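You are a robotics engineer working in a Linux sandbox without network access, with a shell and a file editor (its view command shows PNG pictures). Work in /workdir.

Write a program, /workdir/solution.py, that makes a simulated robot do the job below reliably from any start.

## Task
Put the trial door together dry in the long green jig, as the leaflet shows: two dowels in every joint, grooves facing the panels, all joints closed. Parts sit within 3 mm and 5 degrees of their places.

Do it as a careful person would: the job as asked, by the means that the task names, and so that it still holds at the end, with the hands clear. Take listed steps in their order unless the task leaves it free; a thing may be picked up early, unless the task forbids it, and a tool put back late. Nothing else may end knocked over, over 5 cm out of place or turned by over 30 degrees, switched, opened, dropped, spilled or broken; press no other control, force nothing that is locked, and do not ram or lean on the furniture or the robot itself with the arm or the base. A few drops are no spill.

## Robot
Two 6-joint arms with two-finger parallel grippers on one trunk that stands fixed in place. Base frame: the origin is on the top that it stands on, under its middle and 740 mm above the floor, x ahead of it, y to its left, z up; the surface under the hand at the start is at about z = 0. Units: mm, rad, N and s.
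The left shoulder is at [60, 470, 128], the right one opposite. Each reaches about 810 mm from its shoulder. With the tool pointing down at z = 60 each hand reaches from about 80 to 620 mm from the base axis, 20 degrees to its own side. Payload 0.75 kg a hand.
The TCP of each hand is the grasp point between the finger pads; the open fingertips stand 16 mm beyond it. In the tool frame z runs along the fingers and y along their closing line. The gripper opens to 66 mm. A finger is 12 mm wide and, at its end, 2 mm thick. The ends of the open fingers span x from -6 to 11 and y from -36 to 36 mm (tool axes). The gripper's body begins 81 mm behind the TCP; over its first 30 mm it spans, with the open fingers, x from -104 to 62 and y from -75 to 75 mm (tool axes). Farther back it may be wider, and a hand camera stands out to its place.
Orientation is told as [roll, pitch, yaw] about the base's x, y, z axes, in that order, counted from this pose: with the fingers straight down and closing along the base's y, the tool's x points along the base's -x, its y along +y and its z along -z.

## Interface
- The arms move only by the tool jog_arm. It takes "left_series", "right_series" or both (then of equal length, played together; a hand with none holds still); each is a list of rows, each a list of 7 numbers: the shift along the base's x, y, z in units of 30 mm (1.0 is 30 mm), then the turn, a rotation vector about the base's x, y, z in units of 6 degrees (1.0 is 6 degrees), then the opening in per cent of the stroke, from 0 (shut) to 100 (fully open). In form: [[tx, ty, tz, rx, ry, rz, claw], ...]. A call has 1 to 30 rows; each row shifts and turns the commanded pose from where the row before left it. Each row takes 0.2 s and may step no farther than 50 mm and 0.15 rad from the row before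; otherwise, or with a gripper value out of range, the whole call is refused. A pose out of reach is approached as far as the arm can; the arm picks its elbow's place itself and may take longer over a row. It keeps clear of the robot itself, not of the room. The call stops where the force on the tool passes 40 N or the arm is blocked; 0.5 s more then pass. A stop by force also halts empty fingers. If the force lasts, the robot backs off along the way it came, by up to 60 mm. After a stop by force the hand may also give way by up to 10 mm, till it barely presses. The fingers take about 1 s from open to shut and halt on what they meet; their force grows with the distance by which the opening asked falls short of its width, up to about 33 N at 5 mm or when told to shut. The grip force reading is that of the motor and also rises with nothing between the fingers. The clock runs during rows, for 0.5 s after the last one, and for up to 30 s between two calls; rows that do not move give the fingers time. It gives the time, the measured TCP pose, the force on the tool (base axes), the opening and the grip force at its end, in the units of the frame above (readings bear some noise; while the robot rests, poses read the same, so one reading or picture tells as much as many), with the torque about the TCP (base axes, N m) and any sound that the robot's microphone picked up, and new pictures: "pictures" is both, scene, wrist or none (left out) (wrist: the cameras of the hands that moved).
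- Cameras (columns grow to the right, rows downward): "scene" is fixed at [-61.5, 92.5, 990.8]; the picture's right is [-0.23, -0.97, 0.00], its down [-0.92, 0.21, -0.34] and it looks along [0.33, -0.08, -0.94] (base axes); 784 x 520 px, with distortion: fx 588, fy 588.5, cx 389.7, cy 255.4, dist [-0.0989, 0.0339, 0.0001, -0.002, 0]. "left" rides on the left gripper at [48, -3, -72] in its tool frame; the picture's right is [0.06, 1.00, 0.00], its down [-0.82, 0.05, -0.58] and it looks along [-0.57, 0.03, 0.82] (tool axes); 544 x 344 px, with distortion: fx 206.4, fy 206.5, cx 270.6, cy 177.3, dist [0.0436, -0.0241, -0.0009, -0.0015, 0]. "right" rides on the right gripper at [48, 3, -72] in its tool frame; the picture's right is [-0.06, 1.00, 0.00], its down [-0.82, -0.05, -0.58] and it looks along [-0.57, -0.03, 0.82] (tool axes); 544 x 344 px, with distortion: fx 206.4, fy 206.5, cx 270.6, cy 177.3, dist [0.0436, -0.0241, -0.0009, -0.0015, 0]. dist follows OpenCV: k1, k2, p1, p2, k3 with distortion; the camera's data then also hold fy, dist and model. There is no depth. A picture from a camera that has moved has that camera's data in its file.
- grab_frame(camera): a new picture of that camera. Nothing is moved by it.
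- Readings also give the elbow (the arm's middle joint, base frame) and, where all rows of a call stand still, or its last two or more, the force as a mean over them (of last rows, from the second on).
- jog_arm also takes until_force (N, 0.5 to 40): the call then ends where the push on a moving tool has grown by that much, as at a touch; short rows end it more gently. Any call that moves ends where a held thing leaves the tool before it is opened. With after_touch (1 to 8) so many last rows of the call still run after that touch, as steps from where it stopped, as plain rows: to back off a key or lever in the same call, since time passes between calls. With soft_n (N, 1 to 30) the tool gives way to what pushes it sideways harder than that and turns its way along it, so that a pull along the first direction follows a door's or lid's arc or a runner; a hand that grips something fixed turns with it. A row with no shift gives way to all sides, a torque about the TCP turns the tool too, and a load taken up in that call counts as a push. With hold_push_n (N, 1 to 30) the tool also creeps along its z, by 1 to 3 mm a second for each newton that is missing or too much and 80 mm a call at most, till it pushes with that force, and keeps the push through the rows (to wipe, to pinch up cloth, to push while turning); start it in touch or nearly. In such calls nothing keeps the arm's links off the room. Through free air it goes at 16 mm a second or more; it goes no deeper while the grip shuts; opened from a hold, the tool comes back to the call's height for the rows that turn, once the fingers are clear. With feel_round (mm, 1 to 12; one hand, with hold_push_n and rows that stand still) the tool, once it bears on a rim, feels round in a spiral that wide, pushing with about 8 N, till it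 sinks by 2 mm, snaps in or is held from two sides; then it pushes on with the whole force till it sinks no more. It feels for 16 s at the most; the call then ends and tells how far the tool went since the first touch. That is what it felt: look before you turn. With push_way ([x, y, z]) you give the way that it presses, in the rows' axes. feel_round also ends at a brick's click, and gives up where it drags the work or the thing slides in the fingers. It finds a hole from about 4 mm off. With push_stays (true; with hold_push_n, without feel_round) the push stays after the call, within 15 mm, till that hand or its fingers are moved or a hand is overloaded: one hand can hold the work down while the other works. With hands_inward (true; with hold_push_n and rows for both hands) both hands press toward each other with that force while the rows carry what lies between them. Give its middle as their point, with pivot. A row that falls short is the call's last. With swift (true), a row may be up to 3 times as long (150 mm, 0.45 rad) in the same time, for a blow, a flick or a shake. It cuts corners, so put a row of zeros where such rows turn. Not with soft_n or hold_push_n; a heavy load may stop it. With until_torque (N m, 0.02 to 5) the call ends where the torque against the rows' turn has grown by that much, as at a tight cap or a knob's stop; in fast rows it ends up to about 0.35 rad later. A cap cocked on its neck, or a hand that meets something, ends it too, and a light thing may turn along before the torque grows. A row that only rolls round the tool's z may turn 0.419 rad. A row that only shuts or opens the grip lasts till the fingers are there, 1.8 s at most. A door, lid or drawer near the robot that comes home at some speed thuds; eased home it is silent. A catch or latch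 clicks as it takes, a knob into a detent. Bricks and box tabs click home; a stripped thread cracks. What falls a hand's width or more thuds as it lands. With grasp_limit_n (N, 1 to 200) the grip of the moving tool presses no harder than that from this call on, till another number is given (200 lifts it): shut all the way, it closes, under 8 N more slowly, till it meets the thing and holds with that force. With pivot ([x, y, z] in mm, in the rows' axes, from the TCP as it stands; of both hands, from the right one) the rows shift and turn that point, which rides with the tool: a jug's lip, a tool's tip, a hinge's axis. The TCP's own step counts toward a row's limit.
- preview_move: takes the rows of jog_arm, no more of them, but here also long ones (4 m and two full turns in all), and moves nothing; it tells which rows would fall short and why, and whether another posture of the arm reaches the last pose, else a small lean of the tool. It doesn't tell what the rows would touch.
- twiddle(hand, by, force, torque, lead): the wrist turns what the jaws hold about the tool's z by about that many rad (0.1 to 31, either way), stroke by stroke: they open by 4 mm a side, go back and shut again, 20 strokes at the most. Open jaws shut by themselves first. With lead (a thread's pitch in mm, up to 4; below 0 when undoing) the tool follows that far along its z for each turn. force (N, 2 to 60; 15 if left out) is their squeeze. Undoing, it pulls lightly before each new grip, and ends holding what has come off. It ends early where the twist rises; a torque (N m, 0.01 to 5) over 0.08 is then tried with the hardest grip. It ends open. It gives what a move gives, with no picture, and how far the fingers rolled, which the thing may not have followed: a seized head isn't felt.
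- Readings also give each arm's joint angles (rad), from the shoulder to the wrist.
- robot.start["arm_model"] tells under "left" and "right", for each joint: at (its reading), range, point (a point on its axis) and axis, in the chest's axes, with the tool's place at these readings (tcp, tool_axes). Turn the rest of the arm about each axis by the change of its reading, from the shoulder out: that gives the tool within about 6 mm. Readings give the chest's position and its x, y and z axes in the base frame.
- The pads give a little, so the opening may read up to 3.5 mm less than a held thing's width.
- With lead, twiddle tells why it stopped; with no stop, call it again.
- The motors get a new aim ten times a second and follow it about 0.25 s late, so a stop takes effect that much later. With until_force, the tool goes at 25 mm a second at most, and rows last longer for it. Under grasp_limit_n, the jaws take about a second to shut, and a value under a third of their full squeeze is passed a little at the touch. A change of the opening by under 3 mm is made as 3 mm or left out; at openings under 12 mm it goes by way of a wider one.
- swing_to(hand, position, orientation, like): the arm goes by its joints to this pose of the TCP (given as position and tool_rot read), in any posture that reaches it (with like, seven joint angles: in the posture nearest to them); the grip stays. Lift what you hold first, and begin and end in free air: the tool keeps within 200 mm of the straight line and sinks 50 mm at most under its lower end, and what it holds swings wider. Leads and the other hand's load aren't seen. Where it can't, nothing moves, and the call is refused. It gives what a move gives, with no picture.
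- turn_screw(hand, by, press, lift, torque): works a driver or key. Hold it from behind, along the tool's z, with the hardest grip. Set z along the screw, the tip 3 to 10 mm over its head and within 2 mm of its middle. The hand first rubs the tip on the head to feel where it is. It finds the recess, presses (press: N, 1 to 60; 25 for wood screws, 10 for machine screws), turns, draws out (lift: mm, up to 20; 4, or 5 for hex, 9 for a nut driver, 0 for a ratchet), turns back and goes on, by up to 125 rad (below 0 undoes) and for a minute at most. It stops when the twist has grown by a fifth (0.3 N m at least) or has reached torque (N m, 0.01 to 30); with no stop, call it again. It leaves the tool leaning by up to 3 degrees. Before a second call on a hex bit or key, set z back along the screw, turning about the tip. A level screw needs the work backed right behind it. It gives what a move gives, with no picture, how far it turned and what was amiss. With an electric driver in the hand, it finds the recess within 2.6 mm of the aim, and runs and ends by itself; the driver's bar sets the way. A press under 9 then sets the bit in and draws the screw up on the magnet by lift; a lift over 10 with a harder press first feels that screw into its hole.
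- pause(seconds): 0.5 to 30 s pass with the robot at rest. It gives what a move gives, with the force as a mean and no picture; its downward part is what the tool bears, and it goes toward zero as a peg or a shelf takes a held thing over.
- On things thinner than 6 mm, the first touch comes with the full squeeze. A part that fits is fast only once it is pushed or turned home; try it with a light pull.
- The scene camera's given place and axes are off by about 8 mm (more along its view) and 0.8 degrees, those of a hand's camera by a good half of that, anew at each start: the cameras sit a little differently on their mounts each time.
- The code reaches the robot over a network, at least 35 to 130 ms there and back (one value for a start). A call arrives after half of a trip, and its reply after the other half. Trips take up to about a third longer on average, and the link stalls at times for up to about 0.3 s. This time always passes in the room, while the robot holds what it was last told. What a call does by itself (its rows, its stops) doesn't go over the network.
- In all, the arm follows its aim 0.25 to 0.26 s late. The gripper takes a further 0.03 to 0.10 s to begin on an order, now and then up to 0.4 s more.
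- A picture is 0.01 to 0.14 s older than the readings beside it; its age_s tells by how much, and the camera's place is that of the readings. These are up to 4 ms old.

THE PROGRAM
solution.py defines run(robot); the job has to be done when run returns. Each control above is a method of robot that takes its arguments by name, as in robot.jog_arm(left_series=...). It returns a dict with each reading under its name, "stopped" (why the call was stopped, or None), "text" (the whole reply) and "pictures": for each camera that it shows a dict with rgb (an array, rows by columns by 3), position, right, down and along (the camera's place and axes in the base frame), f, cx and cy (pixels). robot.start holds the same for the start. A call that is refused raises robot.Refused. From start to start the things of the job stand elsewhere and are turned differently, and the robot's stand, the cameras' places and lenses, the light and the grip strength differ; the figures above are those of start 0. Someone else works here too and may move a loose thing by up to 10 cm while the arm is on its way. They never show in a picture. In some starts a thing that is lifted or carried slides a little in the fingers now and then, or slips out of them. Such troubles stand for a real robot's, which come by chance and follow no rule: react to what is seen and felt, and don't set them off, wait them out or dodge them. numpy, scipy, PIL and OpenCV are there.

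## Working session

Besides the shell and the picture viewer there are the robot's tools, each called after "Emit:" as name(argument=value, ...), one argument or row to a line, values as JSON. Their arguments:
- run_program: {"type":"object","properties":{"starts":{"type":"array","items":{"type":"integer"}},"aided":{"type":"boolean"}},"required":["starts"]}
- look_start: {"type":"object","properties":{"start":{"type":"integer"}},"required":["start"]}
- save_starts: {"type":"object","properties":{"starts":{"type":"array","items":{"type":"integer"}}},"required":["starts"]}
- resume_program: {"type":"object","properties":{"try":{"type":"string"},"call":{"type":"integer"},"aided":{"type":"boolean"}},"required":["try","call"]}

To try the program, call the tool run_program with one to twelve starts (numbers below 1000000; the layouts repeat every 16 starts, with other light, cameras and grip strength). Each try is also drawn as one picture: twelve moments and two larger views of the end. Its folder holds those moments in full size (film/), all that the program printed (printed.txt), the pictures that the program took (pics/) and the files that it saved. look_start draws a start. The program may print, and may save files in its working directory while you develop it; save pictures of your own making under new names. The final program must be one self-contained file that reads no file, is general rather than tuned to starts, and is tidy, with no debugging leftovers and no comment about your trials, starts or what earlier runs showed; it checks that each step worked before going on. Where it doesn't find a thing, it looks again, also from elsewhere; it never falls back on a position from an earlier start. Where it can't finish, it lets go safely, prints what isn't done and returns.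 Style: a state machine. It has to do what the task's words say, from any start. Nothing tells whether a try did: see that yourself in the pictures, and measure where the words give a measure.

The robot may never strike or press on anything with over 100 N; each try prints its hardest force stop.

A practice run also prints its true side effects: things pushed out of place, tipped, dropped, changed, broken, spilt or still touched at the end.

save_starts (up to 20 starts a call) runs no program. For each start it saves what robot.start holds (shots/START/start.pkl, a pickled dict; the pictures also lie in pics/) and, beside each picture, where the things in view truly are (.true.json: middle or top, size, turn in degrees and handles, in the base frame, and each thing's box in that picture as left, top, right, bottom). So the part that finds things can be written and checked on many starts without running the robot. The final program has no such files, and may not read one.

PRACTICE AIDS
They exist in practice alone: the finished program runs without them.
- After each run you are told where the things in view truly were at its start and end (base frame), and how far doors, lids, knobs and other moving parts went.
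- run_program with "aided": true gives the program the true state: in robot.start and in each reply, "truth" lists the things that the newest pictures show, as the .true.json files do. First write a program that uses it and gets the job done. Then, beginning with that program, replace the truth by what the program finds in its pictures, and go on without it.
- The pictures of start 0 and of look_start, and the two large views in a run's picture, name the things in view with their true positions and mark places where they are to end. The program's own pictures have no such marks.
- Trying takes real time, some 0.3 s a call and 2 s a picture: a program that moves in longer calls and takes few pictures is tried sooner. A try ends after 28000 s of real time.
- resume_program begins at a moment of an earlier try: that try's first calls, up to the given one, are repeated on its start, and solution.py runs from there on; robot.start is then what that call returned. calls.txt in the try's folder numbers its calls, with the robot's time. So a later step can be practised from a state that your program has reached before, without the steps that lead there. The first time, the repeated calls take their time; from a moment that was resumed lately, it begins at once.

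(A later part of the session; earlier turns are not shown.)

```bash
cd /workdir && cat src/c_vision.py
```

```text
# ------------------------------------------------------------------------------------ vision

ALL_ROUND = unit(np.mgrid[-1:2, -1:2, -1:2].reshape(3, -1).T)


def tone(rgb):
    """Brightness and two colour contrasts, as logarithms: light and colour cast only shift them."""
    mix = np.float32([[0.2, 1.5, 0], [0.2, -1.5, 1.5], [0.2, 0, -1.5]])
    return np.log(np.asarray(rgb, np.float32) + 12) @ mix


def sample(image, spots):
    """The image's values at a two-dimensional array of pixel places."""
    return cv2.remap(image, spots.astype(np.float32), None, cv2.INTER_LINEAR, borderMode=cv2.BORDER_REPLICATE)


def rise(change, steps):
    """The part of changes in tone that goes the expected way; where none is expected, any way counts."""
    return np.where(steps.any(-1), (change * steps).sum(-1), norm(change, axis=-1))


class Picture:
    """A camera's picture, with the arms' postures and openings at that time."""

    def __init__(self, camera, data, reply):
        self.rgb, self.hand = np.ascontiguousarray(data["rgb"]), camera if camera in SIDE else None
        self.q = {hand: read_posture(reply, hand) for hand in SIDE}
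        self.opening = {hand: reply[hand + "_grip_width"] for hand in SIDE}
        self.focal = np.array([data["f"], data.get("fy", data["f"])])
        self.centre = np.array([data["cx"], data["cy"]])
        self.dist = np.array(data.get("dist", np.zeros(5)), float)
        axes = np.array([data["right"], data["down"], data["along"]]).T
        self.told = pose(data["position"], Rotation.from_matrix(axes).as_matrix())
        self.sharp = cv2.GaussianBlur(self.rgb.astype(np.float32), (0, 0), 0.6)
        self.tones = {blur: tone(cv2.GaussianBlur(self.sharp, (0, 0), blur)) for blur in (1, 2)}
        self.free = None

    def cover(self, image, hulls):
        """Fills in the outlines of convex sets of points that are given in the camera's axes."""
        for hull in hulls:
            points = hull[hull[:, 2] > 10]
            if len(points):
                cv2.fillConvexPoly(image, cv2.convexHull(np.int32(np.round(self.pixels(points)))), 1)
        return image

    def shows(self, spots):
        u, v = np.moveaxis(np.round(spots).astype(int), -1, 0)
        return self.free[np.clip(v, 0, self.free.shape[0] - 1), np.clip(u, 0, self.free.shape[1] - 1)]

    def pixels(self, points):
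        """Where points that are given in the camera's axes appear."""
        x, y = np.moveaxis(points[..., :2] / np.maximum(points[..., 2:], 1e-3), -1, 0)
        k1, k2, p1, p2, k3 = self.dist
        r2 = np.minimum(x * x + y * y, 2.9)
        scale = 1 + r2 * (k1 + r2 * (k2 + r2 * k3)) + 2 * np.clip(p1 * y + p2 * x, -0.05, 0.05)
        return np.stack([x * scale + p2 * r2, y * scale + p1 * r2], -1) * self.focal + self.centre

    def rays(self, spots):
        matrix = np.diag([*self.focal, 1.0])
        matrix[:2, 2] = self.centre
        flat = cv2.undistortPointsIter(spots.reshape(-1, 1, 2), matrix, self.dist, None, None, (3, 25, 1e-3))
        return np.c_[flat[:, 0], np.ones(len(flat))]

    def contrast(self, spots, normals, steps, blur):
        """How well edges at these places (one row for each guess) show the expected steps in tone."""
        reach = normals * (blur + 0.5)
        change = sample(self.tones[blur], spots + reach) - sample(self.tones[blur], spots - reach)
        return np.where(self.shows(spots), np.tanh(rise(change, steps) / 0.25), 0.15).mean(-1)

    def find_edges(self, spots, normals, steps, reach):
        """For each spot: how far along its normal the expected edge lies, and whether there is one."""
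        offsets = np.arange(-np.ceil(reach) - 1.5, np.ceil(reach) + 1.6, 0.5)
        line = spots[:, None] + normals[:, None] * offsets[:, None]
        along = normals[:, None, ::-1] * (1, -1)
        profile = sum(sample(self.sharp, line + along * k) for k in (-0.8, 0, 0.8)) / 3
        tones = tone(profile)
        step = rise(tones[:, 5:-1] - tones[:, 1:-5], steps[:, None])
        slope = norm(profile[:, 3:-1] - profile[:, 1:-3], axis=2)
        before, here, after = slope[:, :-2], slope[:, 1:-1], slope[:, 2:]
        peak = (here >= before) & (here > after) & (here > 5) & (step > 0.04)
        score = peak * np.minimum(step, 0.25) * np.exp(-0.5 * (offsets[3:-3] / reach) ** 2)
        best = np.arange(len(spots)), score.argmax(1)
        fine = (before - after)[best] / np.minimum((before - 2 * here + after)[best], -1e-6)
        return offsets[3:-3][best[1]] + 0.25 * np.clip(fine, -1, 1), score[best] > 0


class Unknown:
    """Six numbers of the filter's state: a pose, corrected in its own axes, or six joint errors."""

    def __init__(self, value, first):
        self.value, self.rows = value, slice(first, first + 6)

    def corrected(self, change):
        d = change[self.rows]
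        return self.value + d if self.value.ndim == 1 else self.value @ pose(d[:3], rot(d[3:]))


class Body:
    """A thing of the job.  Its place is given in the axes of its bearer: a hand, a body or None for the bench."""

    def __init__(self, shape, place, bearer):
        self.shape, self.place, self.bearer = shape, place, bearer
        self.veiled = 0.0  # a holder may hide it up to this height
        self.share = 1.0  # of its outline, as it was last found in the door


class World:
    """What is known of the things, of the arms' errors and of the cameras' mounts."""

    OFFSET = np.array([1.2, 1.2, 1.2, 3, 3, 3]) * DEG
    DRIFT = np.array([0.06, 0.06, 0.06, 0.1, 0.1, 0.1]) * DEG
    JITTER = np.array([0.035, 0.035, 0.04, 0.06, 0.06, 0.06]) * DEG

    def __init__(self, scene, mounts, postures):
        self.unknowns, self.cov, self.bodies = [], np.zeros((0, 0)), []
        self.random = np.random.default_rng(0)
        self.q = dict(postures)
        self.scene = self.unknown(scene, np.zeros(6))
        self.mount = {h: self.unknown(mounts[h], [4, 4, 6] + [0.3 * DEG] * 3) for h in SIDE}
        self.errors = {h: [self.unknown(np.zeros(6), spread) for spread in (self.OFFSET, self.DRIFT, self.JITTER)]
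                       for h in SIDE}

    def unknown(self, value, spread):
        self.unknowns.append(Unknown(value, len(self.cov)))
        self.cov = np.pad(self.cov, (0, 6))
        self.cov[-6:, -6:] = np.diag(np.square(spread))
        return self.unknowns[-1]

    def add(self, shape, place, spread, bearer=None):
        self.bodies.append(Body(shape, self.unknown(place, spread), bearer))
        return self.bodies[-1]

    def state(self):
        return {u: u.value for u in self.unknowns}, self.cov.copy(), dict(self.q), list(self.bodies)

    def restore(self, state):
        values, cov, q, bodies = state
        self.unknowns, self.cov, self.q, self.bodies = list(values), cov.copy(), dict(q), list(bodies)
        for unknown, value in values.items():
            unknown.value = value

    def best_of(self, fit, options):
        """Tries a fit with each option, keeps the outcome of the one that scores best and tells that score."""
        before, outcomes = self.state(), []
        for option in options:
            outcomes.append((fit(option), self.state()))
            self.restore(before)
        score, state = max(outcomes, key=lambda outcome: outcome[0])
        self.restore(state)
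        return score

    def fade(self, unknown, keep, added):
        self.cov[unknown.rows] *= np.reshape(keep, (-1, 1))
        self.cov[:, unknown.rows] *= keep
        self.cov[unknown.rows, unknown.rows] += added

    def moved(self, hand, q):
        """Takes a new posture of an arm; its small errors change with the way it has gone."""
        if np.array_equal(q, self.q[hand]):
            return
        _, drift, jitter = self.errors[hand]
        change = np.abs(q - self.q[hand])
        for error, spread, keep in ((drift, self.DRIFT, np.exp(-norm(change) / 0.5 - change / 0.05)),
                                    (jitter, self.JITTER, np.exp(-change / 0.001))):
            error.value = error.value * keep
            self.fade(error, keep, np.diag(spread**2 * (1 - keep**2)))
        self.q[hand] = q

    def loosen(self, body, spread, about=(0, 0, 0), keep=1.0):
        """Allows that a body has shifted and turned, in its own axes, about a point of it."""
        A = adjoint(pose(about))
        self.fade(body.place, keep, A @ np.diag(np.square(spread)) @ A.T)

    def put(self, body, bearer, place, spread, about=(0, 0, 0)):
        """Hands a body over to a new bearer, in whose axes the place is given."""
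        body.bearer, body.place.value, body.veiled = bearer, place, 0.0
        self.loosen(body, spread, about, keep=0.0)

    def turn_about(self, body):
        """Gives a body the axes of its twin that is turned half round."""
        body.place.value = body.place.value @ HALF_TURN
        self.fade(body.place, np.array([-1.0, -1, 1, -1, -1, 1]), 0.0)

    def joint_error(self, hand):
        return sum(error.value for error in self.errors[hand])

    def tool(self, hand):
        return forward(hand, self.q[hand] + self.joint_error(hand))[0]

    def place(self, body):
        """The pose of a body or of any other bearer in the base frame."""
        if isinstance(body, Body):
            return self.place(body.bearer) @ body.place.value
        return self.tool(body) if body else np.eye(4)

    def chain(self, bearer, unknown):
        """A pose in the base frame, and its twist for a change of each number of the state."""
        T, A = np.eye(4), np.zeros((6, len(self.cov)))
        if isinstance(bearer, Body):
            T, A = self.chain(bearer.bearer, bearer.place)
        elif bearer:
            T, axes = forward(bearer, self.q[bearer] + self.joint_error(bearer))
            for error in self.errors[bearer]:
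                A[:, error.rows] = axes
        T = T @ unknown.value
        A[:, unknown.rows] = adjoint(T)
        return T, A

    def camera(self, picture):
        for hand in SIDE:
            self.moved(hand, picture.q[hand])
        return self.chain(picture.hand, self.mount.get(picture.hand, self.scene))

    def mask(self, picture):
        """Marks the pixels that the robot does not cover."""
        robot, view = np.zeros(picture.rgb.shape[:2], np.uint8), inv(self.camera(picture)[0])
        for hand, opening in picture.opening.items():
            if hand != picture.hand:
                balls = arm_balls(hand, self.q[hand] + self.joint_error(hand), opening)[:, None]
                picture.cover(robot, apply(view, balls[..., :3]) + balls[..., 3:] * ALL_ROUND)
                continue
            for sign in (1, -1):
                line = picture.pixels(apply(inv(self.mount[hand].value), finger_outline(sign, opening)))
                base, low = line[0] - (0, 6), line[-1] + 3 * (line[-1] - line[-2])
                outline = [base + (sign * 600, 0), base, *line, low, low + (sign * 600, 0)]
                cv2.fillPoly(robot, [np.int32(np.round(outline))], 1)
        robot[[0, -1]] = robot[:, [0, -1]] = 1
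        picture.free = cv2.dilate(robot, cv2.getStructuringElement(cv2.MORPH_ELLIPSE, (7, 7))) == 0
        return picture

    def view(self, picture, body):
        """A body's pose in the camera's axes, and its twist in its own axes for each number of the state."""
        (camera, by_camera), (place, by_place) = self.camera(picture), self.chain(body.bearer, body.place)
        return inv(camera) @ place, adjoint(inv(place)) @ (by_place - by_camera)

    def cast(self, eye, rays):
        """Depth, paint and unsigned normal of what the rays hit."""
        depth = np.where(rays[:, 2] < -1e-3, (eye[2] + 5) / np.maximum(-rays[:, 2], 1e-3), 1e6)
        x, y, _ = (eye + rays * depth[:, None]).T
        paint = np.where((x > 0) & (x < 490) & (np.abs(y) < 480), BENCH, BACKDROP)
        normal = np.tile(Z, (len(rays), 1))
        for body in self.bodies:
            T = self.place(body)
            far, colour, face = body.shape.cast(apply(inv(T), eye), rays @ T[:3, :3])
            hit = far < depth
            depth[hit], paint[hit] = far[hit], colour[hit]
            normal[hit] = 0.3 if body.shape is DOWEL else np.abs(T[:3, face[hit]].T)
        return depth, paint, normal

    def outline(self, picture, body):
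        """The points on a body's edges that should show well, with their normals and steps in tone.

        The step is zero where it cannot be foreseen: at a dowel, before the backdrop, between two upright faces.
        """
        camera, view = self.camera(picture)[0], self.view(picture, body)[0]
        points, ways = body.shape.edges(inv(view)[:3, 3])
        seen = apply(view, points)
        spots = picture.pixels(seen)
        along = picture.pixels(apply(view, points + 0.2 * ways)) - spots
        normals = unit(along)[:, ::-1] * (1, -1)
        rows = np.flatnonzero((seen[:, 2] > 20) & (norm(seen[:, :2], axis=1) < 1.5 * seen[:, 2])
                              & picture.shows(spots))
        rows = rows[self.cast(camera[:3, 3], seen[rows] @ camera[:3, :3].T)[0] > 1 - 0.3 / seen[rows, 2]]
        cells = np.c_[np.round(spots[rows] / (1.5 if body.shape is DOWEL else 2.5)), np.round(ways[rows])]
        rows = rows[np.unique(cells, axis=0, return_index=True)[1]]
        if not len(rows):
            return points[rows], normals[rows], np.zeros((0, 3))
        beside = spots[rows] + normals[rows] * np.array([-2.2, -0.3, 0.3, 2.2])[:, None, None]
        _, paint, facing = self.cast(camera[:3, 3], picture.rays(beside) @ camera[:3, :3].T)
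        looks = np.c_[tone(COLOURS[paint] * (0.55 + 0.45 * facing[:, 2:])), 0.15 * facing[:, :2]]
        paint, changes = paint.reshape(4, -1), np.diff(looks.reshape(4, -1, 5), axis=0)
        before, size, after = norm(changes, axis=2)
        good = (size > 0.12) & (np.maximum(before, after) < 0.6 * size) & (paint != VAGUE).all(0)
        good &= apply(camera, seen[rows])[:, 2] > body.veiled + 3
        steps = changes[1, :, :3]
        foreseen = (norm(steps, axis=1) > 0.12) & ~np.isin(paint[1:3], (BACKDROP, BEECH)).any(0)
        foreseen &= (paint[1:3] != SAGE).all(0) | (paint[1:3] == BENCH).any(0)
        return points[rows[good]], normals[rows[good]], (unit(steps) * foreseen[:, None])[good]

    @staticmethod
    def flow(picture, view, points):
        """Where a body's points appear, and how that changes with a twist of the body."""
        spots = picture.pixels(apply(view, points))
        moved = np.stack([points + 0.01 * e for e in np.eye(3)] + [points + np.cross(1e-4 * e, points)
                                                                   for e in np.eye(3)])
        change = (picture.pixels(apply(view, moved)) - spots) / np.repeat([0.01, 1e-4], 3)[:, None, None]
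        return spots, np.moveaxis(change, 0, -1)

    def search(self, picture, spots, flow, normals, steps, cov):
        """The twist, among those that the filter allows, that lays the outline best on the picture."""
        rows = self.random.permutation(len(spots))[:400]
        spots, flow, normals, steps = spots[rows], flow[rows], normals[rows], steps[rows]
        root = np.linalg.cholesky(cov + 1e-14 * np.eye(6))
        flow = np.float32(flow @ root).reshape(-1, 6).T
        guesses = self.random.normal(size=(2500, 6)) * self.random.uniform(0.2, 1.5, (2500, 1))
        for blur in (2, 2, 2, 1, 1, 1):
            moved = np.float32(spots) + (np.float32(guesses) @ flow).reshape(len(guesses), -1, 2)
            score = picture.contrast(moved, np.float32(normals), steps, blur) - 0.004 * (guesses**2).sum(1)
            best = guesses[np.argsort(-score)[:20]]
            scatter = self.random.normal(size=(300, 20)) @ (best - best.mean(0)) / 8
            guesses = np.vstack([best, best[self.random.integers(0, 6, 300)] + scatter])
        return root @ best[0]

    def refine(self, picture, view, outline, cov, shift, reach):
        """Improves a twist by the edges within reach.  Also tells what they teach, and the share of them that fit."""
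        points, normals, steps = outline
        spots, flow = self.flow(picture, view @ pose(shift[:3], rot(shift[3:])), points)
        offset, found = picture.find_edges(spots, normals, steps, reach)
        J = np.einsum("ni,nik->nk", normals, flow)
        target = offset + J @ shift
        for _ in range(6):
            weight = found / (1 + ((target - J @ shift) / (0.3 * reach)) ** 2) / 0.8**2
            information = J.T @ (J * weight[:, None])
            shift = np.linalg.solve(information + inv(cov), J.T @ (weight * target))
        return shift, information, np.mean(found & (np.abs(target - J @ shift) < 0.8))

    def narrow(self, gain, cov, information):
        self.cov -= gain @ np.linalg.solve(np.eye(6) + information @ cov, information) @ gain.T
        self.cov = (self.cov + self.cov.T) / 2

    def observe(self, picture, body, need=0.5):
        """Fits a body to a picture.  Tells the share of its outline that was found, and the outline's size.

        The filter takes the fit only if that share is as large as needed.
        """
        view, A = self.view(picture, body)
        start = [Unknown(u.value, u.rows.start) for u in self.unknowns]
        gain, shift = self.cov @ A.T, np.zeros(6)
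        cov = A @ gain
        points, normals, steps = self.outline(picture, body)
        if len(points) < 8:
            return 0.0, 0
        slack = adjoint(pose(points.mean(0))) * np.repeat([0.1, 0.001], 3)
        cov += slack @ slack.T
        spots, flow = self.flow(picture, view, points)
        doubt = np.sqrt(np.percentile(np.einsum("nik,kl,nil->n", flow, cov, flow), 80))

        def settle(twist):
            change = gain @ np.linalg.solve(cov, twist)
            for unknown, was in zip(self.unknowns, start):
                unknown.value = was.corrected(change)

        if doubt > 1.3:
            shift = self.search(picture, spots, flow, normals, steps, cov)
        for reach in (3, 2, 1.5):
            if doubt > 1.3 and reach != 2:
                settle(shift)
                points, normals, steps = self.outline(picture, body)
                if len(points) < 8:
                    settle(0 * shift)
                    return 0.0, 0
            shift, information, share = self.refine(picture, view, (points, normals, steps), cov, shift, reach)
        settle(shift * (share >= need))
        if share >= need:
            self.narrow(gain, cov, information)
        return share, len(points)

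    def see_fingers(self, picture):
        """Finds how a camera sits on its hand from the outline of the open fingers."""
        mount, points, ways = self.mount[picture.hand], [], []
        for sign in (1, -1):
            back, ridge, front, rear, low = finger_outline(sign, picture.opening[picture.hand])
            for a, b in (((back + ridge) / 2, ridge), (front, rear), (rear, (rear + low) / 2)):
                points += [a + k * (b - a) for k in np.linspace(0.15, 0.85, 12)]
                ways += [sign * unit(b - a)] * 12
        points, view, A = np.array(points), inv(mount.value), -adjoint(mount.value)
        gain = self.cov[:, mount.rows] @ A.T
        cov = A @ gain[mount.rows] + np.diag(np.repeat([0.1, 0.002], 3) ** 2)
        spots, flow = self.flow(picture, view, points)
        normals = unit(picture.pixels(apply(view, points + ways)) - spots)[:, ::-1] * (-1, 1)
        steps = np.tile(np.float32([1, 0, 0]), (len(points), 1))
        picture.free = np.ones(picture.rgb.shape[:2], bool)
        shift = self.search(picture, spots, flow, normals, steps, cov)
        for reach in (3, 2, 1.5):
            shift, information, share = self.refine(picture, view, (points, normals, steps), cov, shift, reach)
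        if share >= 0.6:
            change = gain @ np.linalg.solve(cov, shift)
            for unknown in self.unknowns:
                unknown.value = unknown.corrected(change)
            self.narrow(gain, cov, information)
```

```bash
cd /workdir && cat src/d_find.py; cat dev/lq dev/lr; cat dev/mk.py dev/go.py dev/rec.py
```

```text
# ---------------------------------------------------------------------------- finding things

CELL = 3.0
BENCH_GRID = np.stack(np.meshgrid(np.arange(30, 660, CELL), np.arange(-500, 500, CELL), 0, indexing="ij"), -1)[:, :, 0]
UNSURE = (4, 4, 3, 0.01, 0.015, 0.04)


def paint_map(world, picture, paint):
    """How much each pixel has the colour of a paint, judged against the colour of the bench."""
    spots = picture.pixels(apply(inv(world.camera(picture)[0]), BENCH_GRID[:150:5, ::5]))
    shown = picture.shows(spots)
    if shown.sum() < 20:
        return None
    colour = (picture.tones[1] - np.median(sample(picture.tones[1], spots)[shown], 0))[..., 1:]
    wanted = (tone(COLOURS[paint]) - tone(COLOURS[BENCH]))[1:]
    strength = np.clip(colour @ wanted / (wanted @ wanted) * 2.5 - 0.4, 0, 1)
    return np.float32(strength * np.clip((unit(colour) @ unit(wanted) - 0.86) / 0.08, 0, 1))


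def footprints(world, pictures, shape, heights, count):
    """The likeliest places on the bench for a block of a shape's paint and footprint that fills these heights."""
    size, (total, views) = shape.footprint, np.zeros((2,) + BENCH_GRID.shape[:2], np.float32)
    for picture in pictures:
        view, painted = inv(world.camera(picture)[0]), paint_map(world, picture, shape.paint)
        if painted is None:
            continue
        known = picture.cover(0 * painted, [apply(view @ world.place(b), b.shape.corners) for b in world.bodies])
        for height in heights:
            spots = picture.pixels(apply(view, BENCH_GRID + height * Z))
            shown = picture.shows(spots) * (1 - sample(known, spots))
            total += shown * np.log(0.1 + sample(painted, spots))
            views += shown
    filled = np.exp((total + 0.3 * np.log(0.3)) / (views + 0.3))
    reach = int((norm(size) / 2 + 18) / CELL)
    around = np.moveaxis(np.mgrid[-reach:reach + 1, -reach:reach + 1], 0, -1) * CELL
    best, angles = np.zeros((2,) + filled.shape)
    for angle in np.arange(0, np.pi, 2 * CELL / max(size)):
        outside = (np.abs(around @ rot(Z * angle)[:2, :2]) - np.divide(size, 2)).max(-1)
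        inner, ring = np.clip(0.5 - outside / CELL, 0, 1), (outside > 3) & (outside < 15)
        score = cv2.filter2D(filled, -1, np.float32(inner / inner.sum() - 1.2 * ring / ring.sum()))
        angles[score > best] = angle
        best = np.maximum(best, score)
    places = []
    while len(places) < count and best.max() > 0.02:
        cell = np.unravel_index(best.argmax(), best.shape)
        places.append(pose(BENCH_GRID[cell], rot(Z * angles[cell])))
        best[(np.abs(apply(inv(places[-1]), BENCH_GRID)[..., :2]) < np.divide(size, 2) + 15).all(-1)] = 0
    return places


def find_standing(world, pictures, shapes, count=1, spread=UNSURE):
    """Adds up to so many things of like shapes to the world, those that the pictures bear out best."""
    _, long, high = shapes[0].size
    foot, veiled, leeway = (0, 0, 30) if shapes[0] in (JIG, RACK) else (HOLDER_FLOOR, min(HOLDER_TOP, 0.53 * high), 9)

    def fit(shape, place, doubt):
        body = world.add(shape, place, doubt)
        body.veiled = veiled
        sizes = [len(world.outline(picture, body)[0]) * world.random.uniform(0.3, 1) for picture in pictures]
        agreement(world, [pictures[k] for k in np.argsort(sizes)[::-1]], body)
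        return body

    heights = np.linspace(max(veiled, 0.4 * high), foot + high - 3, 3)
    guesses = footprints(world, pictures, shapes[0], heights, count + 5)
    before, fits, found = world.state(), [], []
    for guess, shape, twist in product(guesses, shapes, (0, 8, -8)):
        body = fit(shape, guess @ pose(foot * Z, rot(Z * twist / long)), spread)
        place = world.place(body)
        if abs(place[2, 3] - foot) < leeway and place[2, 2] > np.cos(4 * DEG):
            fits.append((agreement(world, pictures, body, need=np.inf), shape, place))
        world.restore(before)
    for score, shape, place in sorted(fits, key=lambda fit: -fit[0]):
        vacant = all(b.shape.distance(apply(inv(world.place(b)) @ place, high / 2 * Z)) > 8 for b in world.bodies)
        if vacant and score > 0.45: log('   fit', shape.size, fmt(place), int(score * 100))
        if vacant and score > (0.62 if long == RAIL_LONG else 0.5) and len(found) < count:
            found.append(fit(shape, place, np.multiply(spread, 0.25)))
    return found


def agreement(world, pictures, body, need=0.5, floor=20):
    """The share of a body's outline that the pictures show, marked down if little of it is in view."""
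    shares, counts = np.array([world.observe(picture, body, need) for picture in pictures]).T
    return shares @ counts / (counts.sum() + floor)


def calibrate(world, pictures, bodies):
    """Fits fixed things to the pictures of one camera, in several orders because a first fit may mislead."""
    def fit(first):
        for picture, body in product(pictures[first:] + pictures[:first], bodies):
            world.observe(picture, body)
        return np.mean([agreement(world, pictures, body, need=np.inf) for body in bodies])

    return world.best_of(fit, range(5))


def track(world, pictures, body, spread, about=(0, 0, 0), steady=False):
    """Fits a body that has likely moved by a spread about a point of it; unless it is steady, maybe much farther."""
    def fit(scale):
        world.loosen(body, np.multiply(spread, abs(scale)), about)
        share = agreement(world, pictures[::np.sign(scale)], body, floor=1)
        return share - caution * np.log(abs(scale)), share

    caution = 0.15 if body.shape is DOWEL else 0.03  # any two edges side by side look like a dowel
    return wider(body, caution, world.best_of(fit, (1,) if steady else (1, 5, -5, 25, -25)))[1]


def shade(world, pictures, body, points, beside):
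    """How bright points of a body are against those to either side of them, in the view where they are darkest."""
    ratios = [1.0]
    for picture, slip in product(pictures, (-0.3, 0, 0.3)):
        camera = world.camera(picture)[0]
        seen = apply(world.view(picture, body)[0], np.array(points) + np.outer(slip + np.array([0, 1, -1]), beside)[:, None])
        spots = picture.pixels(seen)
        clear = world.cast(camera[:3, 3], seen[0] @ camera[:3, :3].T)[0] > 1 - 8 / seen[0, :, 2]
        clear &= picture.shows(spots).all(0) & (norm(spots[1] - spots[2], axis=1) > 4)
        if clear.sum() >= 2:
            light = sample(picture.sharp, spots)[:, clear].mean((1, 2)) + 5
            ratios.append(light[0] / light[1:].min())
    return min(ratios)

#!/bin/bash
# lq run from to: terse log
/workdir/dev/lr $1 $2 $3 130 | grep -v ' fit \|lead\|nudge\| grip\| look\|width\| watch\|## [cglprs][ahroeul][aeilorswc]' 
#!/bin/bash
# lr run from to [width]: log lines between two calls
grep -v 'CHECKPOINT $' /workdir/runs/$1/log.txt | sed 's/np.float64//g; s/CHECKPOINT/##/; s/  */ /g' | awk -v a=$2 -v b=$3 -F'[][]' '/^\[[0-9]+\]/{n=$2} n>=a && n<=b' | cut -c1-${4:-170}
"""mk.py script [try call]: builds solution.py from src, the recorder and a dev script."""
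import sys,glob,pickle,base64
s=''.join(open(f).read() for f in sorted(glob.glob('/workdir/src/[a-z]_*.py')))
if len(sys.argv)>1:
    s+=open('/workdir/dev/rec.py').read()+open(sys.argv[1]).read()
if len(sys.argv)>2:
    ck=pickle.loads(b''.join(open(f,'rb').read() for f in sorted(glob.glob(f'/workdir/runs/{sys.argv[2]}/ck.*'))))[1]; n=int(sys.argv[3])
    s+='\nRESUME=(%d,%r)\n'%(n,base64.b64encode(ck[n]))
open('/workdir/solution.py','w').write(s); compile(s,'solution','exec')
@recorded
def run(robot):
    if 'RESUME' in globals():
        job=resume(robot)
        if 'time_s' in robot.start: job.rig.take(robot.start)
    else: job=Job(robot)
    try: job.run()
    finally:
        print('state',job.state,job.piece and job.piece.name,'done',len(job.done))


import pickle, time, traceback, io, base64, zlib
np.set_printoptions(precision=2,suppress=True,linewidth=200)
_LOG=open('log.txt','w')
_REC=[]
_BASE=[0]
_T0=[0]; CAP=4800
def ncall(): return _BASE[0]+len(_REC)-1
def log(*a): print('[%d]'%ncall(),*a,file=_LOG,flush=True)
def fmt(T): return '%s %s'%(np.round(T[:3,3],1),np.round(Rotation.from_matrix(T[:3,:3]).as_euler('xyz',degrees=True),2))
def fd(d): return np.round(np.r_[d[:3],d[3:]/DEG],2)
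def extra(t): return [l for l in t.split('\n') if not l.startswith(('left_','right_','chest','time_s')) and 'joints allow' not in l]
class Recorder:
    def __init__(s,robot): s._r=robot; s.start=robot.start; s.Refused=robot.Refused; _REC.append(('start',{},robot.start))
    def __getattr__(s,n):
        def f(**k):
            if len(_REC)<3: _T0[0]=time.time()
            if time.time()-_T0[0]>CAP: raise SystemError('real time is up')
            r=getattr(s._r,n)(**k); _REC.append((n,k,r))
            if r.get('stopped'): log('STOP',r['stopped'][:150])
            return r
        return f
class _P(pickle.Pickler):
    def persistent_id(s,o):
        if isinstance(o,Recorder): return 'ROBOT'
        if isinstance(o,Shape) or (isinstance(o,type) and o.__module__==Shape.__module__):
            return next(k for k,v in globals().items() if v is o)
def dumps(o):
    b=io.BytesIO(); _P(b).dump(o); return zlib.compress(b.getvalue(),1)
_CK={}
def save(o,name=''):
    _CK[ncall()]=dumps(o); log('CHECKPOINT',name)
def resume(robot):
    class U(pickle.Unpickler):
        def persistent_load(s,k): return robot if k=='ROBOT' else globals()[k]
    _BASE[0]=RESUME[0]
    return U(io.BytesIO(zlib.decompress(base64.b64decode(RESUME[1])))).load()
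def _pack():
    out=[]
    for n,k,r in _REC:
        r=dict(r); r['pictures']={c:dict(p,rgb=cv2.imencode('.png',np.ascontiguousarray(p['rgb']))[1]) for c,p in (r.get('pictures') or {}).items()}
        out.append((n,k,r))
    for name,o in (('rec',out),('ck',(_BASE[0],_CK))):
        b=pickle.dumps(o)
        for i in range(0,len(b),30000000): open('%s.%02d'%(name,i//30000000),'wb').write(b[i:i+30000000])
def recorded(main):
    def run(robot):
        t0=time.time()
        try: main(Recorder(robot))
        except Exception: log(traceback.format_exc()); print(traceback.format_exc()[-300:])
        log('real',time.time()-t0); _pack()
    return run
PEEK=False
def peek(job):
    if PEEK and job.piece.support.shape is not LOWER_RAIL or job.piece.shape is UPPER_RAIL:
        for h in (OTHER[job.hand],job.hand): job.rig.robot.grab_frame(camera=h)
        save(job)
def note(label,value):
    log(label,value); return value
def wider(body,caution,r):
    if r[0]<r[1]-1e-6: log('    wider',body.shape.size[1],round(np.exp((r[1]-r[0])/caution)),round(r[1],2))
    return r
Body.share=1.0
```

```bash
cd /workdir && dev/lr 053_start65 0 2000 200 | grep -n 'RESULT\|TROUBLE\|STOP' | cut -c1-150 | head -70
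```

```text
78:[63] RESULT bottom rail [ 0.01 0.27 -0.32 -0.14 -0. 0. ] 0.71 0.0
113:[96] RESULT dowel under the left stile [0. 0. 0. 0. 0. 0.] 0.86 0.1
149:[133] RESULT dowel under the left stile [0. 0. 0. 0. 0. 0.] 0.78 0.1
184:[173] RESULT dowel under the muntin [0. 0. 0. 0. 0. 0.] 0.86 -0.2
220:[209] RESULT dowel under the muntin [0. 0. 0. 0. 0. 0.] 0.78 -0.0
257:[246] RESULT dowel under the right stile [0. 0. 0. 0. 0. 0.] 0.64 0.1
291:[280] RESULT dowel under the right stile [0. 0. 0. 0. 0. 0.] 0.72 0.1
330:[315] RESULT left stile [ 0.2 0.66 5.56 -0.19 0.09 -0. ] 0.97 0.3
340:[328] RESULT left stile [-0.17 -0.16 0.46 0.06 -0.04 0.05] 0.98 -0.1
434:[398] RESULT left panel [ 0.3 0.08 -0.86 -0.2 0.15 0.05] 0.87 0.4
495:[448] RESULT muntin [ 0.62 -0.03 12.11 0. 0.18 -0.02] 0.9 0.8
505:[460] RESULT muntin [-0.22 -0.33 0.05 0.1 -0.08 -0.01] 0.89 0.0
557:[500] RESULT right panel [-0.42 1.11 -0.24 -0.07 -0.11 -0.01] 0.85 -0.4
628:[559] RESULT right stile [ 0.83 0.44 2.77 -0.2 0.28 -0.2 ] 0.87 0.4
641:[580] RESULT right stile [ 0.2 0.18 -0.11 -0.07 0.08 -0.01] 0.79 -0.3
683:[620] RESULT dowel in the left stile [-0.21 -0.12 0.41 0.19 -0.33 0. ] 0.84 -0.5
723:[661] RESULT dowel in the left stile [-0.19 0.25 0.23 -0.39 -0.3 -0. ] 0.83 -0.5
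770:[708] RESULT dowel in the muntin [ 0.36 -0.06 0.3 0.1 0.57 0. ] 0.86 0.0
818:[753] RESULT dowel in the muntin [ 0.15 0.1 0.17 -0.15 0.24 -0. ] 0.85 0.2
860:[796] RESULT dowel in the right stile [ 0.09 -0.13 0.52 0.2 0.15 0. ] 0.74 -0.2
913:[849] RESULT dowel in the right stile [-0.1 0.2 0.4 -0.31 -0.16 -0. ] 0.98 -0.6
977:[898] RESULT top rail [ 1.1 -2.14 11.2 0.32 0.32 0.01] 0.88 1.2
1014:[1008] TROUBLE press the part does not go home
1022:[1012] RESULT top rail [ 1.76 -1.28 6.07 1.24 0.15 -0.23] 0.81 1.9
1033:[1046] STOP stopped in row 15 (left hand): the force on the tool passed its limit at 40 N (the readings are from after the stop); the commanded p
1059:[1124] TROUBLE press the part does not go home
1067:[1128] RESULT top rail [ 1.93 -0.84 5.89 1.29 0.36 -0.07] 0.82 2.2
1092:[1204] STOP stopped in row 8 (left hand): the force on the tool passed its limit at 42 N (the readings are from after the stop); the commanded po
1095:[1212] STOP stopped in row 7 (left hand): the force on the tool passed its limit at 43 N (the readings are from after the stop); the commanded po
```

```bash
cd /workdir && dev/lr 053_start65 580 662 200 | grep -v nudge; dev/lr 053_start65 880 1015 200 | grep -v nudge
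```

```text
[580] look [0.75 0.79 0. 0. 0. 0.97 0.79]
[580] look door 0.79
[580] RESULT right stile [ 0.2 0.18 -0.11 -0.07 0.08 -0.01] 0.79 -0.3
[580] ## choose right stile t=1382
[580] grip left 11 0 0 4.7 71
[580] ## reach dowel in the left stile t=1382
[582] look [0.9 0.77]
[582] look part 0.87
[582] ## grasp dowel in the left stile t=1388
[584] width 4.7 28.0
[584] ## hoist dowel in the left stile t=1393
[587] look [0.91 0.6 ]
[587] look load 0.88
[587] held 55 [-0.03 -0.01 0.35 -0.33 0.03 0. ]
[587] ## carry dowel in the left stile t=1397
[589] watch right 210 45 82 12
[592] look [0.73 0.85 0. 0.75 0.94]
[592] look load 0.71
[592] held [-0. -0.25 -0.14 -0.47 0.03 -0. ]
[592] ## poise dowel in the left stile t=1408
[596] look [0.74 0.84 0. 0.74 0.93]
[596] look load 0.7
[596] align [-0.29 0.04 0.5 0.76 0.16 0.06]
[596] ## lower dowel in the left stile t=1412
[597] lower [ 0.24 -0.51 18.97 1.03 0.33 0.04] [-0.88 1.44 0.95]
[598] lower () [ 1.33 -0.95 14.83 1.45 0.74 0.13] [0.05 0.37 2.34]
[598] ## push dowel in the left stile t=1417
[600] ## release dowel in the left stile t=1420
[602] ## press dowel in the left stile t=1423
[605] look [0.7 0.82]
[605] over left -12.6 [ 0. -1.11 25.05] [ 5.79 -6.14 2.84]
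[608] touch left -12.6 13.3 [-0.49 -0.05 21.42]
[609] press 10 [0.8 1.1] l [ 0.82 -0.46 14.3 ] [ 1. -0. 2.]
[610] press 10 [0.8 1.1] l [-0.4 -0.14 6.9 ] [-1. 0. 1.]
[611] press 10 [0.8 1.1] l [ 0.37 -0.19 0.36] [ 2. -2. 7.]
[612] press 14 [0.8 1.1] l [ 0.16 -0.47 0.14] [ 3. -2. 16.]
[613] press 18 [0.8 1.1] l [-0.61 -0.56 -0.23] [ 3. -4. 22.]
[615] left at [-0.66 -0.54 0.14] 13.3
[618] ## check dowel in the left stile t=1474
[620] wider 118.0 5 0.94
[620] look [0.7 0.85 0. 0.75 0.94 0.84]
[620] look door 0.84
[620] RESULT dowel in the left stile [-0.21 -0.12 0.41 0.19 -0.33 0. ] 0.84 -0.5
[620] ## choose dowel in the left stile t=1474
[620] grip left 11 0 0 4.7 75
[620] ## reach dowel in the left stile t=1474
[624] look [0.9 0.84]
[624] look part 0.83
[624] ## grasp dowel in the left stile t=1494
[626] width 4.7 27.7
[626] ## hoist dowel in the left stile t=1498
[629] look [0.91 0.73]
[629] look load 0.86
[629] held 55 [-0.02 -1.29 2.39 -0.42 0.02 -0. ]
[629] ## carry dowel in the left stile t=1502
[631] watch right 250 45 72 12
[635] look [0.76 0.83 0. 0.72]
[635] look load 0.63
[635] held [-0.05 -1.6 1.92 -0.47 0.05 -0. ]
[635] ## poise dowel in the left stile t=1520
[638] look [0.73 0.82 0. 0.78]
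[638] look load 0.74
[638] align [-0.24 -0.33 0.91 0.3 0.51 0.09]
[638] ## lower dowel in the left stile t=1522
[639] lower [ 0.33 -1.05 17.86 0.73 0.77 0.13] [-3.24 3.95 -1.87]
[640] lower () [ 1.2 -1.3 14.62 1.13 1.06 0.13] [0.44 1.09 3.31]
[640] ## push dowel in the left stile t=1527
[642] ## release dowel in the left stile t=1529
[644] ## press dowel in the left stile t=1532
[647] look [0.7 0.8]
[647] over left 12.6 [-0.87 -0.51 25.17] [ 6.86 -5.77 2.73]
[649] touch left 12.6 13.0 [ 0.42 -0.05 18.89]
[650] press 10 [0.8 1.1] l [ 0.87 -0.31 11.56] [ 1. -1. 2.]
[651] press 10 [0.8 1.1] l [ 0.07 -0.04 4.56] [-1. 1. 0.]
[652] press 10 [0.8 1.1] l [ 0.5 -0.25 -0.05] [ 5. -3. 13.]
[653] press 14 [0.8 1.1] l [-0.2 -0.2 -0.03] [ 2. -0. 17.]
[654] press 18 [0.8 1.1] l [-1.12 0.31 -0.3 ] [ 2. -2. 21.]
[656] left at [-0.96 0.22 0.27] 13.0
[659] ## check dowel in the left stile t=1582
[661] look [0.8 0.84 0. 0.81 0.83]
[661] look door 0.83
[661] RESULT dowel in the left stile [-0.19 0.25 0.23 -0.39 -0.3 -0. ] 0.83 -0.5
[661] ## choose dowel in the left stile t=1582
[661] grip left 11 0 12 4.4 40
[661] grip left 11 0 15 4.4 46
[661] ## reach dowel in the muntin t=1582
[883] wider 118.0 25 0.69
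[883] wider 42.0 5 0.91
[883] look [0.58 0.65 0.5 0. 0. 0. 0. 0. 0. 0.87 0.83 0.97 0.69 0.91 0.67 0.96 0. 0. 0. 0. ]
[883] look load 0.88
[883] tops [array([ 1.71, 0.01, -0.03]), array([2.21, 0.08, 0.04]), array([ 0.82, 0.05, -0.05])]
[883] align [ 0.41 0.12 -1.46 -0.37 0.9 -0.12]
[883] ## lower top rail t=2126
[884] lower [ 1.73 0.55 12.64 -0.21 0.96 -0.11] [-4.25 -6.74 -1.62]
[885] lower () [ 1.95 1.19 11.83 -0.34 1.11 -0.07] [-0.6 -2.45 6.6 ]
[885] ## thread top rail t=2131
[889] threaded [-0.31 1.51 10.68 0.72 -0.11 0.26] [ 0.49 -0.87 3.76]
[892] look [0.57 0.69 0. 0. 0. 0. 0. 0. 0. 0.78 0.89 0.96 0.88 0.85 0. 0.94 0. 0. 0. 0. ]
[892] look load 0.92
[892] tops [array([ 1.51, 0.1 , -0.01]), array([1.62, 0.12, 0.06]), array([ 1.21, 0.04, -0.05])]
[892] seen [ 0.33 0.72 11.5 0.61 -0.14 0.16]
[892] ## release top rail t=2157
[894] ## check top rail t=2163
[894] watch right 180 45 72 12
[898] look [0.6 0. 0.9 0. 0. 0. 0. 0. 0. 0.78 0.64 0.9 0.77 0.81 0. 0.94 0. 0. 0.83 0.83 0.88]
[898] look door 0.88
[898] RESULT top rail [ 1.1 -2.14 11.2 0.32 0.32 0.01] 0.88 1.2
[898] ## press top rail t=2171
[902] wider 42.0 5 0.84
[902] look [0.72 0.92 0.85 0. 0. 0. 0. 0. 0. 0.84 0. 0. 0. 0.86 0. 0.96 0. 0. 0. 0.93]
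[908] touch both (array([0.03, 0.49, 1.77]), array([ 6.26, -5.41, 4.6 ])) (array([0.29, 0.65, 1.04]), array([6.6 , 8.22, 4.17]))
[911] press 10 [0. 1.6] l [-0.51 -0.56 12.59] [ 1. -3. 10.] r [-0.09 -0.54 10.85] [-0. -3. 13.]
[914] press 14 [0. 1.6] l [ 0.6 0.03 11.39] [ 2. -3. 15.] r [-0.26 -0.03 10.79] [-1. -2. 15.]
[917] press 18 [0. 1.6] l [ 0.14 0.67 10.2 ] [ 2. -2. 19.] r [ 0.43 0.61 10.7 ] [ 2. 1. 23.]
[920] press 21 [0. 1.6] l [0.56 0.6 9.79] [ 3. -4. 23.] r [-0.09 0.5 10.55] [-1. -1. 23.]
[923] press 24 [0. 2.] l [0.12 0.95 9.7 ] [ 3. -3. 27.] r [ 0.13 0.85 10.46] [ 2. 2. 28.]
[926] press 27 [0. 2.4] l [-0.28 0.96 9.54] [ 2. -1. 26.] r [ 0.09 0.87 10.27] [ 2. 1. 29.]
[929] press 28 [0. 2.8] l [-0.26 0.73 9.32] [ 2. -3. 29.] r [-0.18 0.56 9.84] [ 1. 2. 30.]
[932] press 28 [0. 3.2] l [-0.74 0.36 9.33] [ 1. -2. 30.] r [-0.98 0.09 9.89] [-4. -3. 24.]
[935] press 28 [0. 3.6] l [-0.17 0.59 9.46] [ 1. -3. 27.] r [-0.11 0.17 9.87] [-1. -1. 28.]
[938] press 28 [0. 3.6] l [0.07 0.91 9.47] [ 3. -2. 31.] r [0.26 0.34 9.78] [ 1. 1. 30.]
[941] press 28 [0. 3.6] l [0.02 0.79 9.37] [ 0. -1. 27.] r [1.24 0.66 1.81] [-1. -3. 17.]
[944] press 28 [0. 1.6] l [-0.77 0.58 9.63] [-1. -0. 26.] r [0.06 0.08 1.72] [-1. 0. 20.]
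[947] press 28 [0. 2.] l [-0.51 0.93 9.62] [-2. 0. 26.] r [0.27 0.54 1.51] [ 2. 2. 24.]
[950] press 28 [0. 2.4] l [-0.54 0.71 9.88] [-1. 0. 25.] r [0.23 0.13 1.52] [ 1. 0. 24.]
[953] press 28 [0. 2.8] l [-0.17 0.31 9.75] [-1. 0. 25.] r [-0.44 -0.2 1.54] [-0. -0. 22.]
[956] press 28 [0. 3.2] l [0.04 0.36 9.73] [-0. -1. 25.] r [-0.57 -0.25 1.57] [ 0. 0. 23.]
[959] press 28 [0. 3.6] l [-0.51 0.4 9.82] [-3. 1. 25.] r [-0.28 -0.46 1.64] [-4. -6. 17.]
[962] press 28 [0. 3.6] l [0.55 1.23 9.87] [-0. 1. 26.] r [0.74 0.34 1.59] [ 0. -2. 22.]
[965] press 28 [0. 3.6] l [0.69 0.86 9.92] [-0. 2. 26.] r [ 0.82 -0.03 1.65] [ 0. -2. 23.]
[968] press 28 [0. 3.6] l [ 0.44 0.72 10.02] [ 1. -0. 26.] r [-0.09 -0.27 1.67] [-1. -1. 22.]
[971] press 28 [0. 3.6] l [-0.05 0.55 9.75] [-2. 2. 24.] r [-0.28 -0.35 1.64] [-3. -4. 19.]
[974] press 28 [0. 3.6] l [1.02 0.9 9.59] [-0. 2. 25.] r [ 0.42 -0.07 1.49] [ 0. -1. 22.]
[977] press 28 [0. 3.6] l [0.84 0.77 9.57] [ 1. 1. 26.] r [ 0.07 -0.08 1.47] [-2. -4. 20.]
[980] press 28 [0. 3.6] l [0.32 0.49 9.67] [-2. 3. 24.] r [ 0.17 -0.43 1.5 ] [-1. -3. 21.]
[983] press 28 [0. 3.6] l [1.17 0.83 9.61] [-0. 1. 25.] r [ 0.36 -0.2 1.52] [-4. -6. 18.]
[986] press 28 [0. 3.6] l [0.9 0.94 9.58] [ 0. 3. 26.] r [ 1.29 -0.02 1.59] [ 1. -2. 24.]
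[989] press 28 [0. 3.6] l [1.47 1.27 9.71] [ 2. 2. 28.] r [1.33 0.18 1.61] [ 3. -1. 27.]
[992] press 28 [0. 3.6] l [0.82 0.71 9.83] [-0. 2. 24.] r [ 0.34 -0.15 1.5 ] [-1. -4. 21.]
[995] press 28 [0. 3.6] l [1.04 0.86 9.82] [ 2. 2. 28.] r [ 0.51 -0.11 1.48] [-2. -6. 22.]
[998] press 28 [0. 3.6] l [1.18 0.68 9.96] [ 3. -0. 29.] r [ 0.33 -0.18 1.55] [-1. -4. 21.]
[1002] left at [ 0.91 1.04 10.51] 13.3
[1004] left at [0.28 0.08 2.28] 12.6
[1008] TROUBLE press the part does not go home
[1008] ## revisit top rail t=2405
[1008] ## check top rail t=2405
[1008] watch right 180 45 72 12
[1009] watch left 180 22 72 12
[1012] wider 346.0 5 0.81
[1012] look [0.63 0.23 0.91 0. 0. 0. 0. 0. 0. 0.7 0. 0.96 0.91 0.78 0. 0. 0. 0. 0. 0. 0.81]
[1012] look door 0.81
[1012] RESULT top rail [ 1.76 -1.28 6.07 1.24 0.15 -0.23] 0.81 1.9
[1012] ## press top rail t=2415
```

```bash
cd /workdir && cat dev/sh.py dev/z.py; ls runs/053_start65; cat runs/053_start65/printed.txt | tail -5
```

```text
"""sh.py run cols scale call... : overlays of the world as it stood after each picture (call suffixed r = raw)"""
exec(open('/workdir/dev/dbg.py').read()); exec(open('/workdir/dev/x0.py').read())
r=Run(sys.argv[1]); ims=[]; sc=float(sys.argv[3])
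for a in sys.argv[4:]:
    a,*c=a.split(':'); n=max(r.pics(0,int(a.rstrip('r')))); p=r.pic(n)
    if a.endswith('r'): im=cv2.resize(p.rgb,None,fx=sc,fy=sc,interpolation=cv2.INTER_CUBIC)
    else:
        s=r.state(n+(n+1 in r.pics(n,n+1))); w=getattr(s,'w',None) or s.world; w.mask(p); im=overlay(w,p,sc)
    if c: c=list(map(int,c[0].split(','))); im=crop(im,c[:2],c[2:],sc)
    ims.append(label(im,n))
sheet(ims,int(sys.argv[2]))
"""z.py cols scale half run:call[o][@z] ...: crops round the present seat (o = overlay)"""
exec(open('/workdir/dev/dbg.py').read())
ims=[]; sc=float(sys.argv[2]); half=int(sys.argv[3]); R={}
for a in sys.argv[4:]:
    if ':' in a: name,a=a.split(':')
    a,*z=a.split('@'); r=R.setdefault(name,None) or Run(name); R[name]=r
    n=max(r.pics(0,int(a.rstrip('o')))); j=r.state(n+(n+1 in r.pics(n,n+1))); w=j.world; p=r.pic(n,w)
    im=overlay(w,p,sc) if a.endswith('o') else cv2.resize(p.rgb,None,fx=sc,fy=sc,interpolation=cv2.INTER_CUBIC)
    cam=w.camera(p)[0]; pt=np.array([0,0,float(z[0]) if z else 25.])+0*j.lip()
    c=p.pixels(apply(inv(cam)@j.seat(),pt)); im=crop(im,c,(half,half),sc)
    if cam[2,1]>0: im=im[::-1,::-1]
    ims.append(label(im,name[-2:]+':'+str(n)))
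sheet(ims,int(sys.argv[1]))
calls.txt
ck.00
ck.01
film
film.png
log.txt
pics
printed.txt
rec.00
rec.01
rec.02
rec.03
solution.py
  File "solution.py", line 1997, in f
    if time.time()-_T0[0]>CAP: raise SystemError('real time is up')
                               ^^^^^^^^^^^^^^^^^^^^^^^^^^^^^^^^^^^^
SystemError: real time is up
```

```bash
cd /workdir && python3 dev/sh.py 053_start65 2 1.7 660r 661r 897r 898r 997r 1012r
```

```text
(no output)
```

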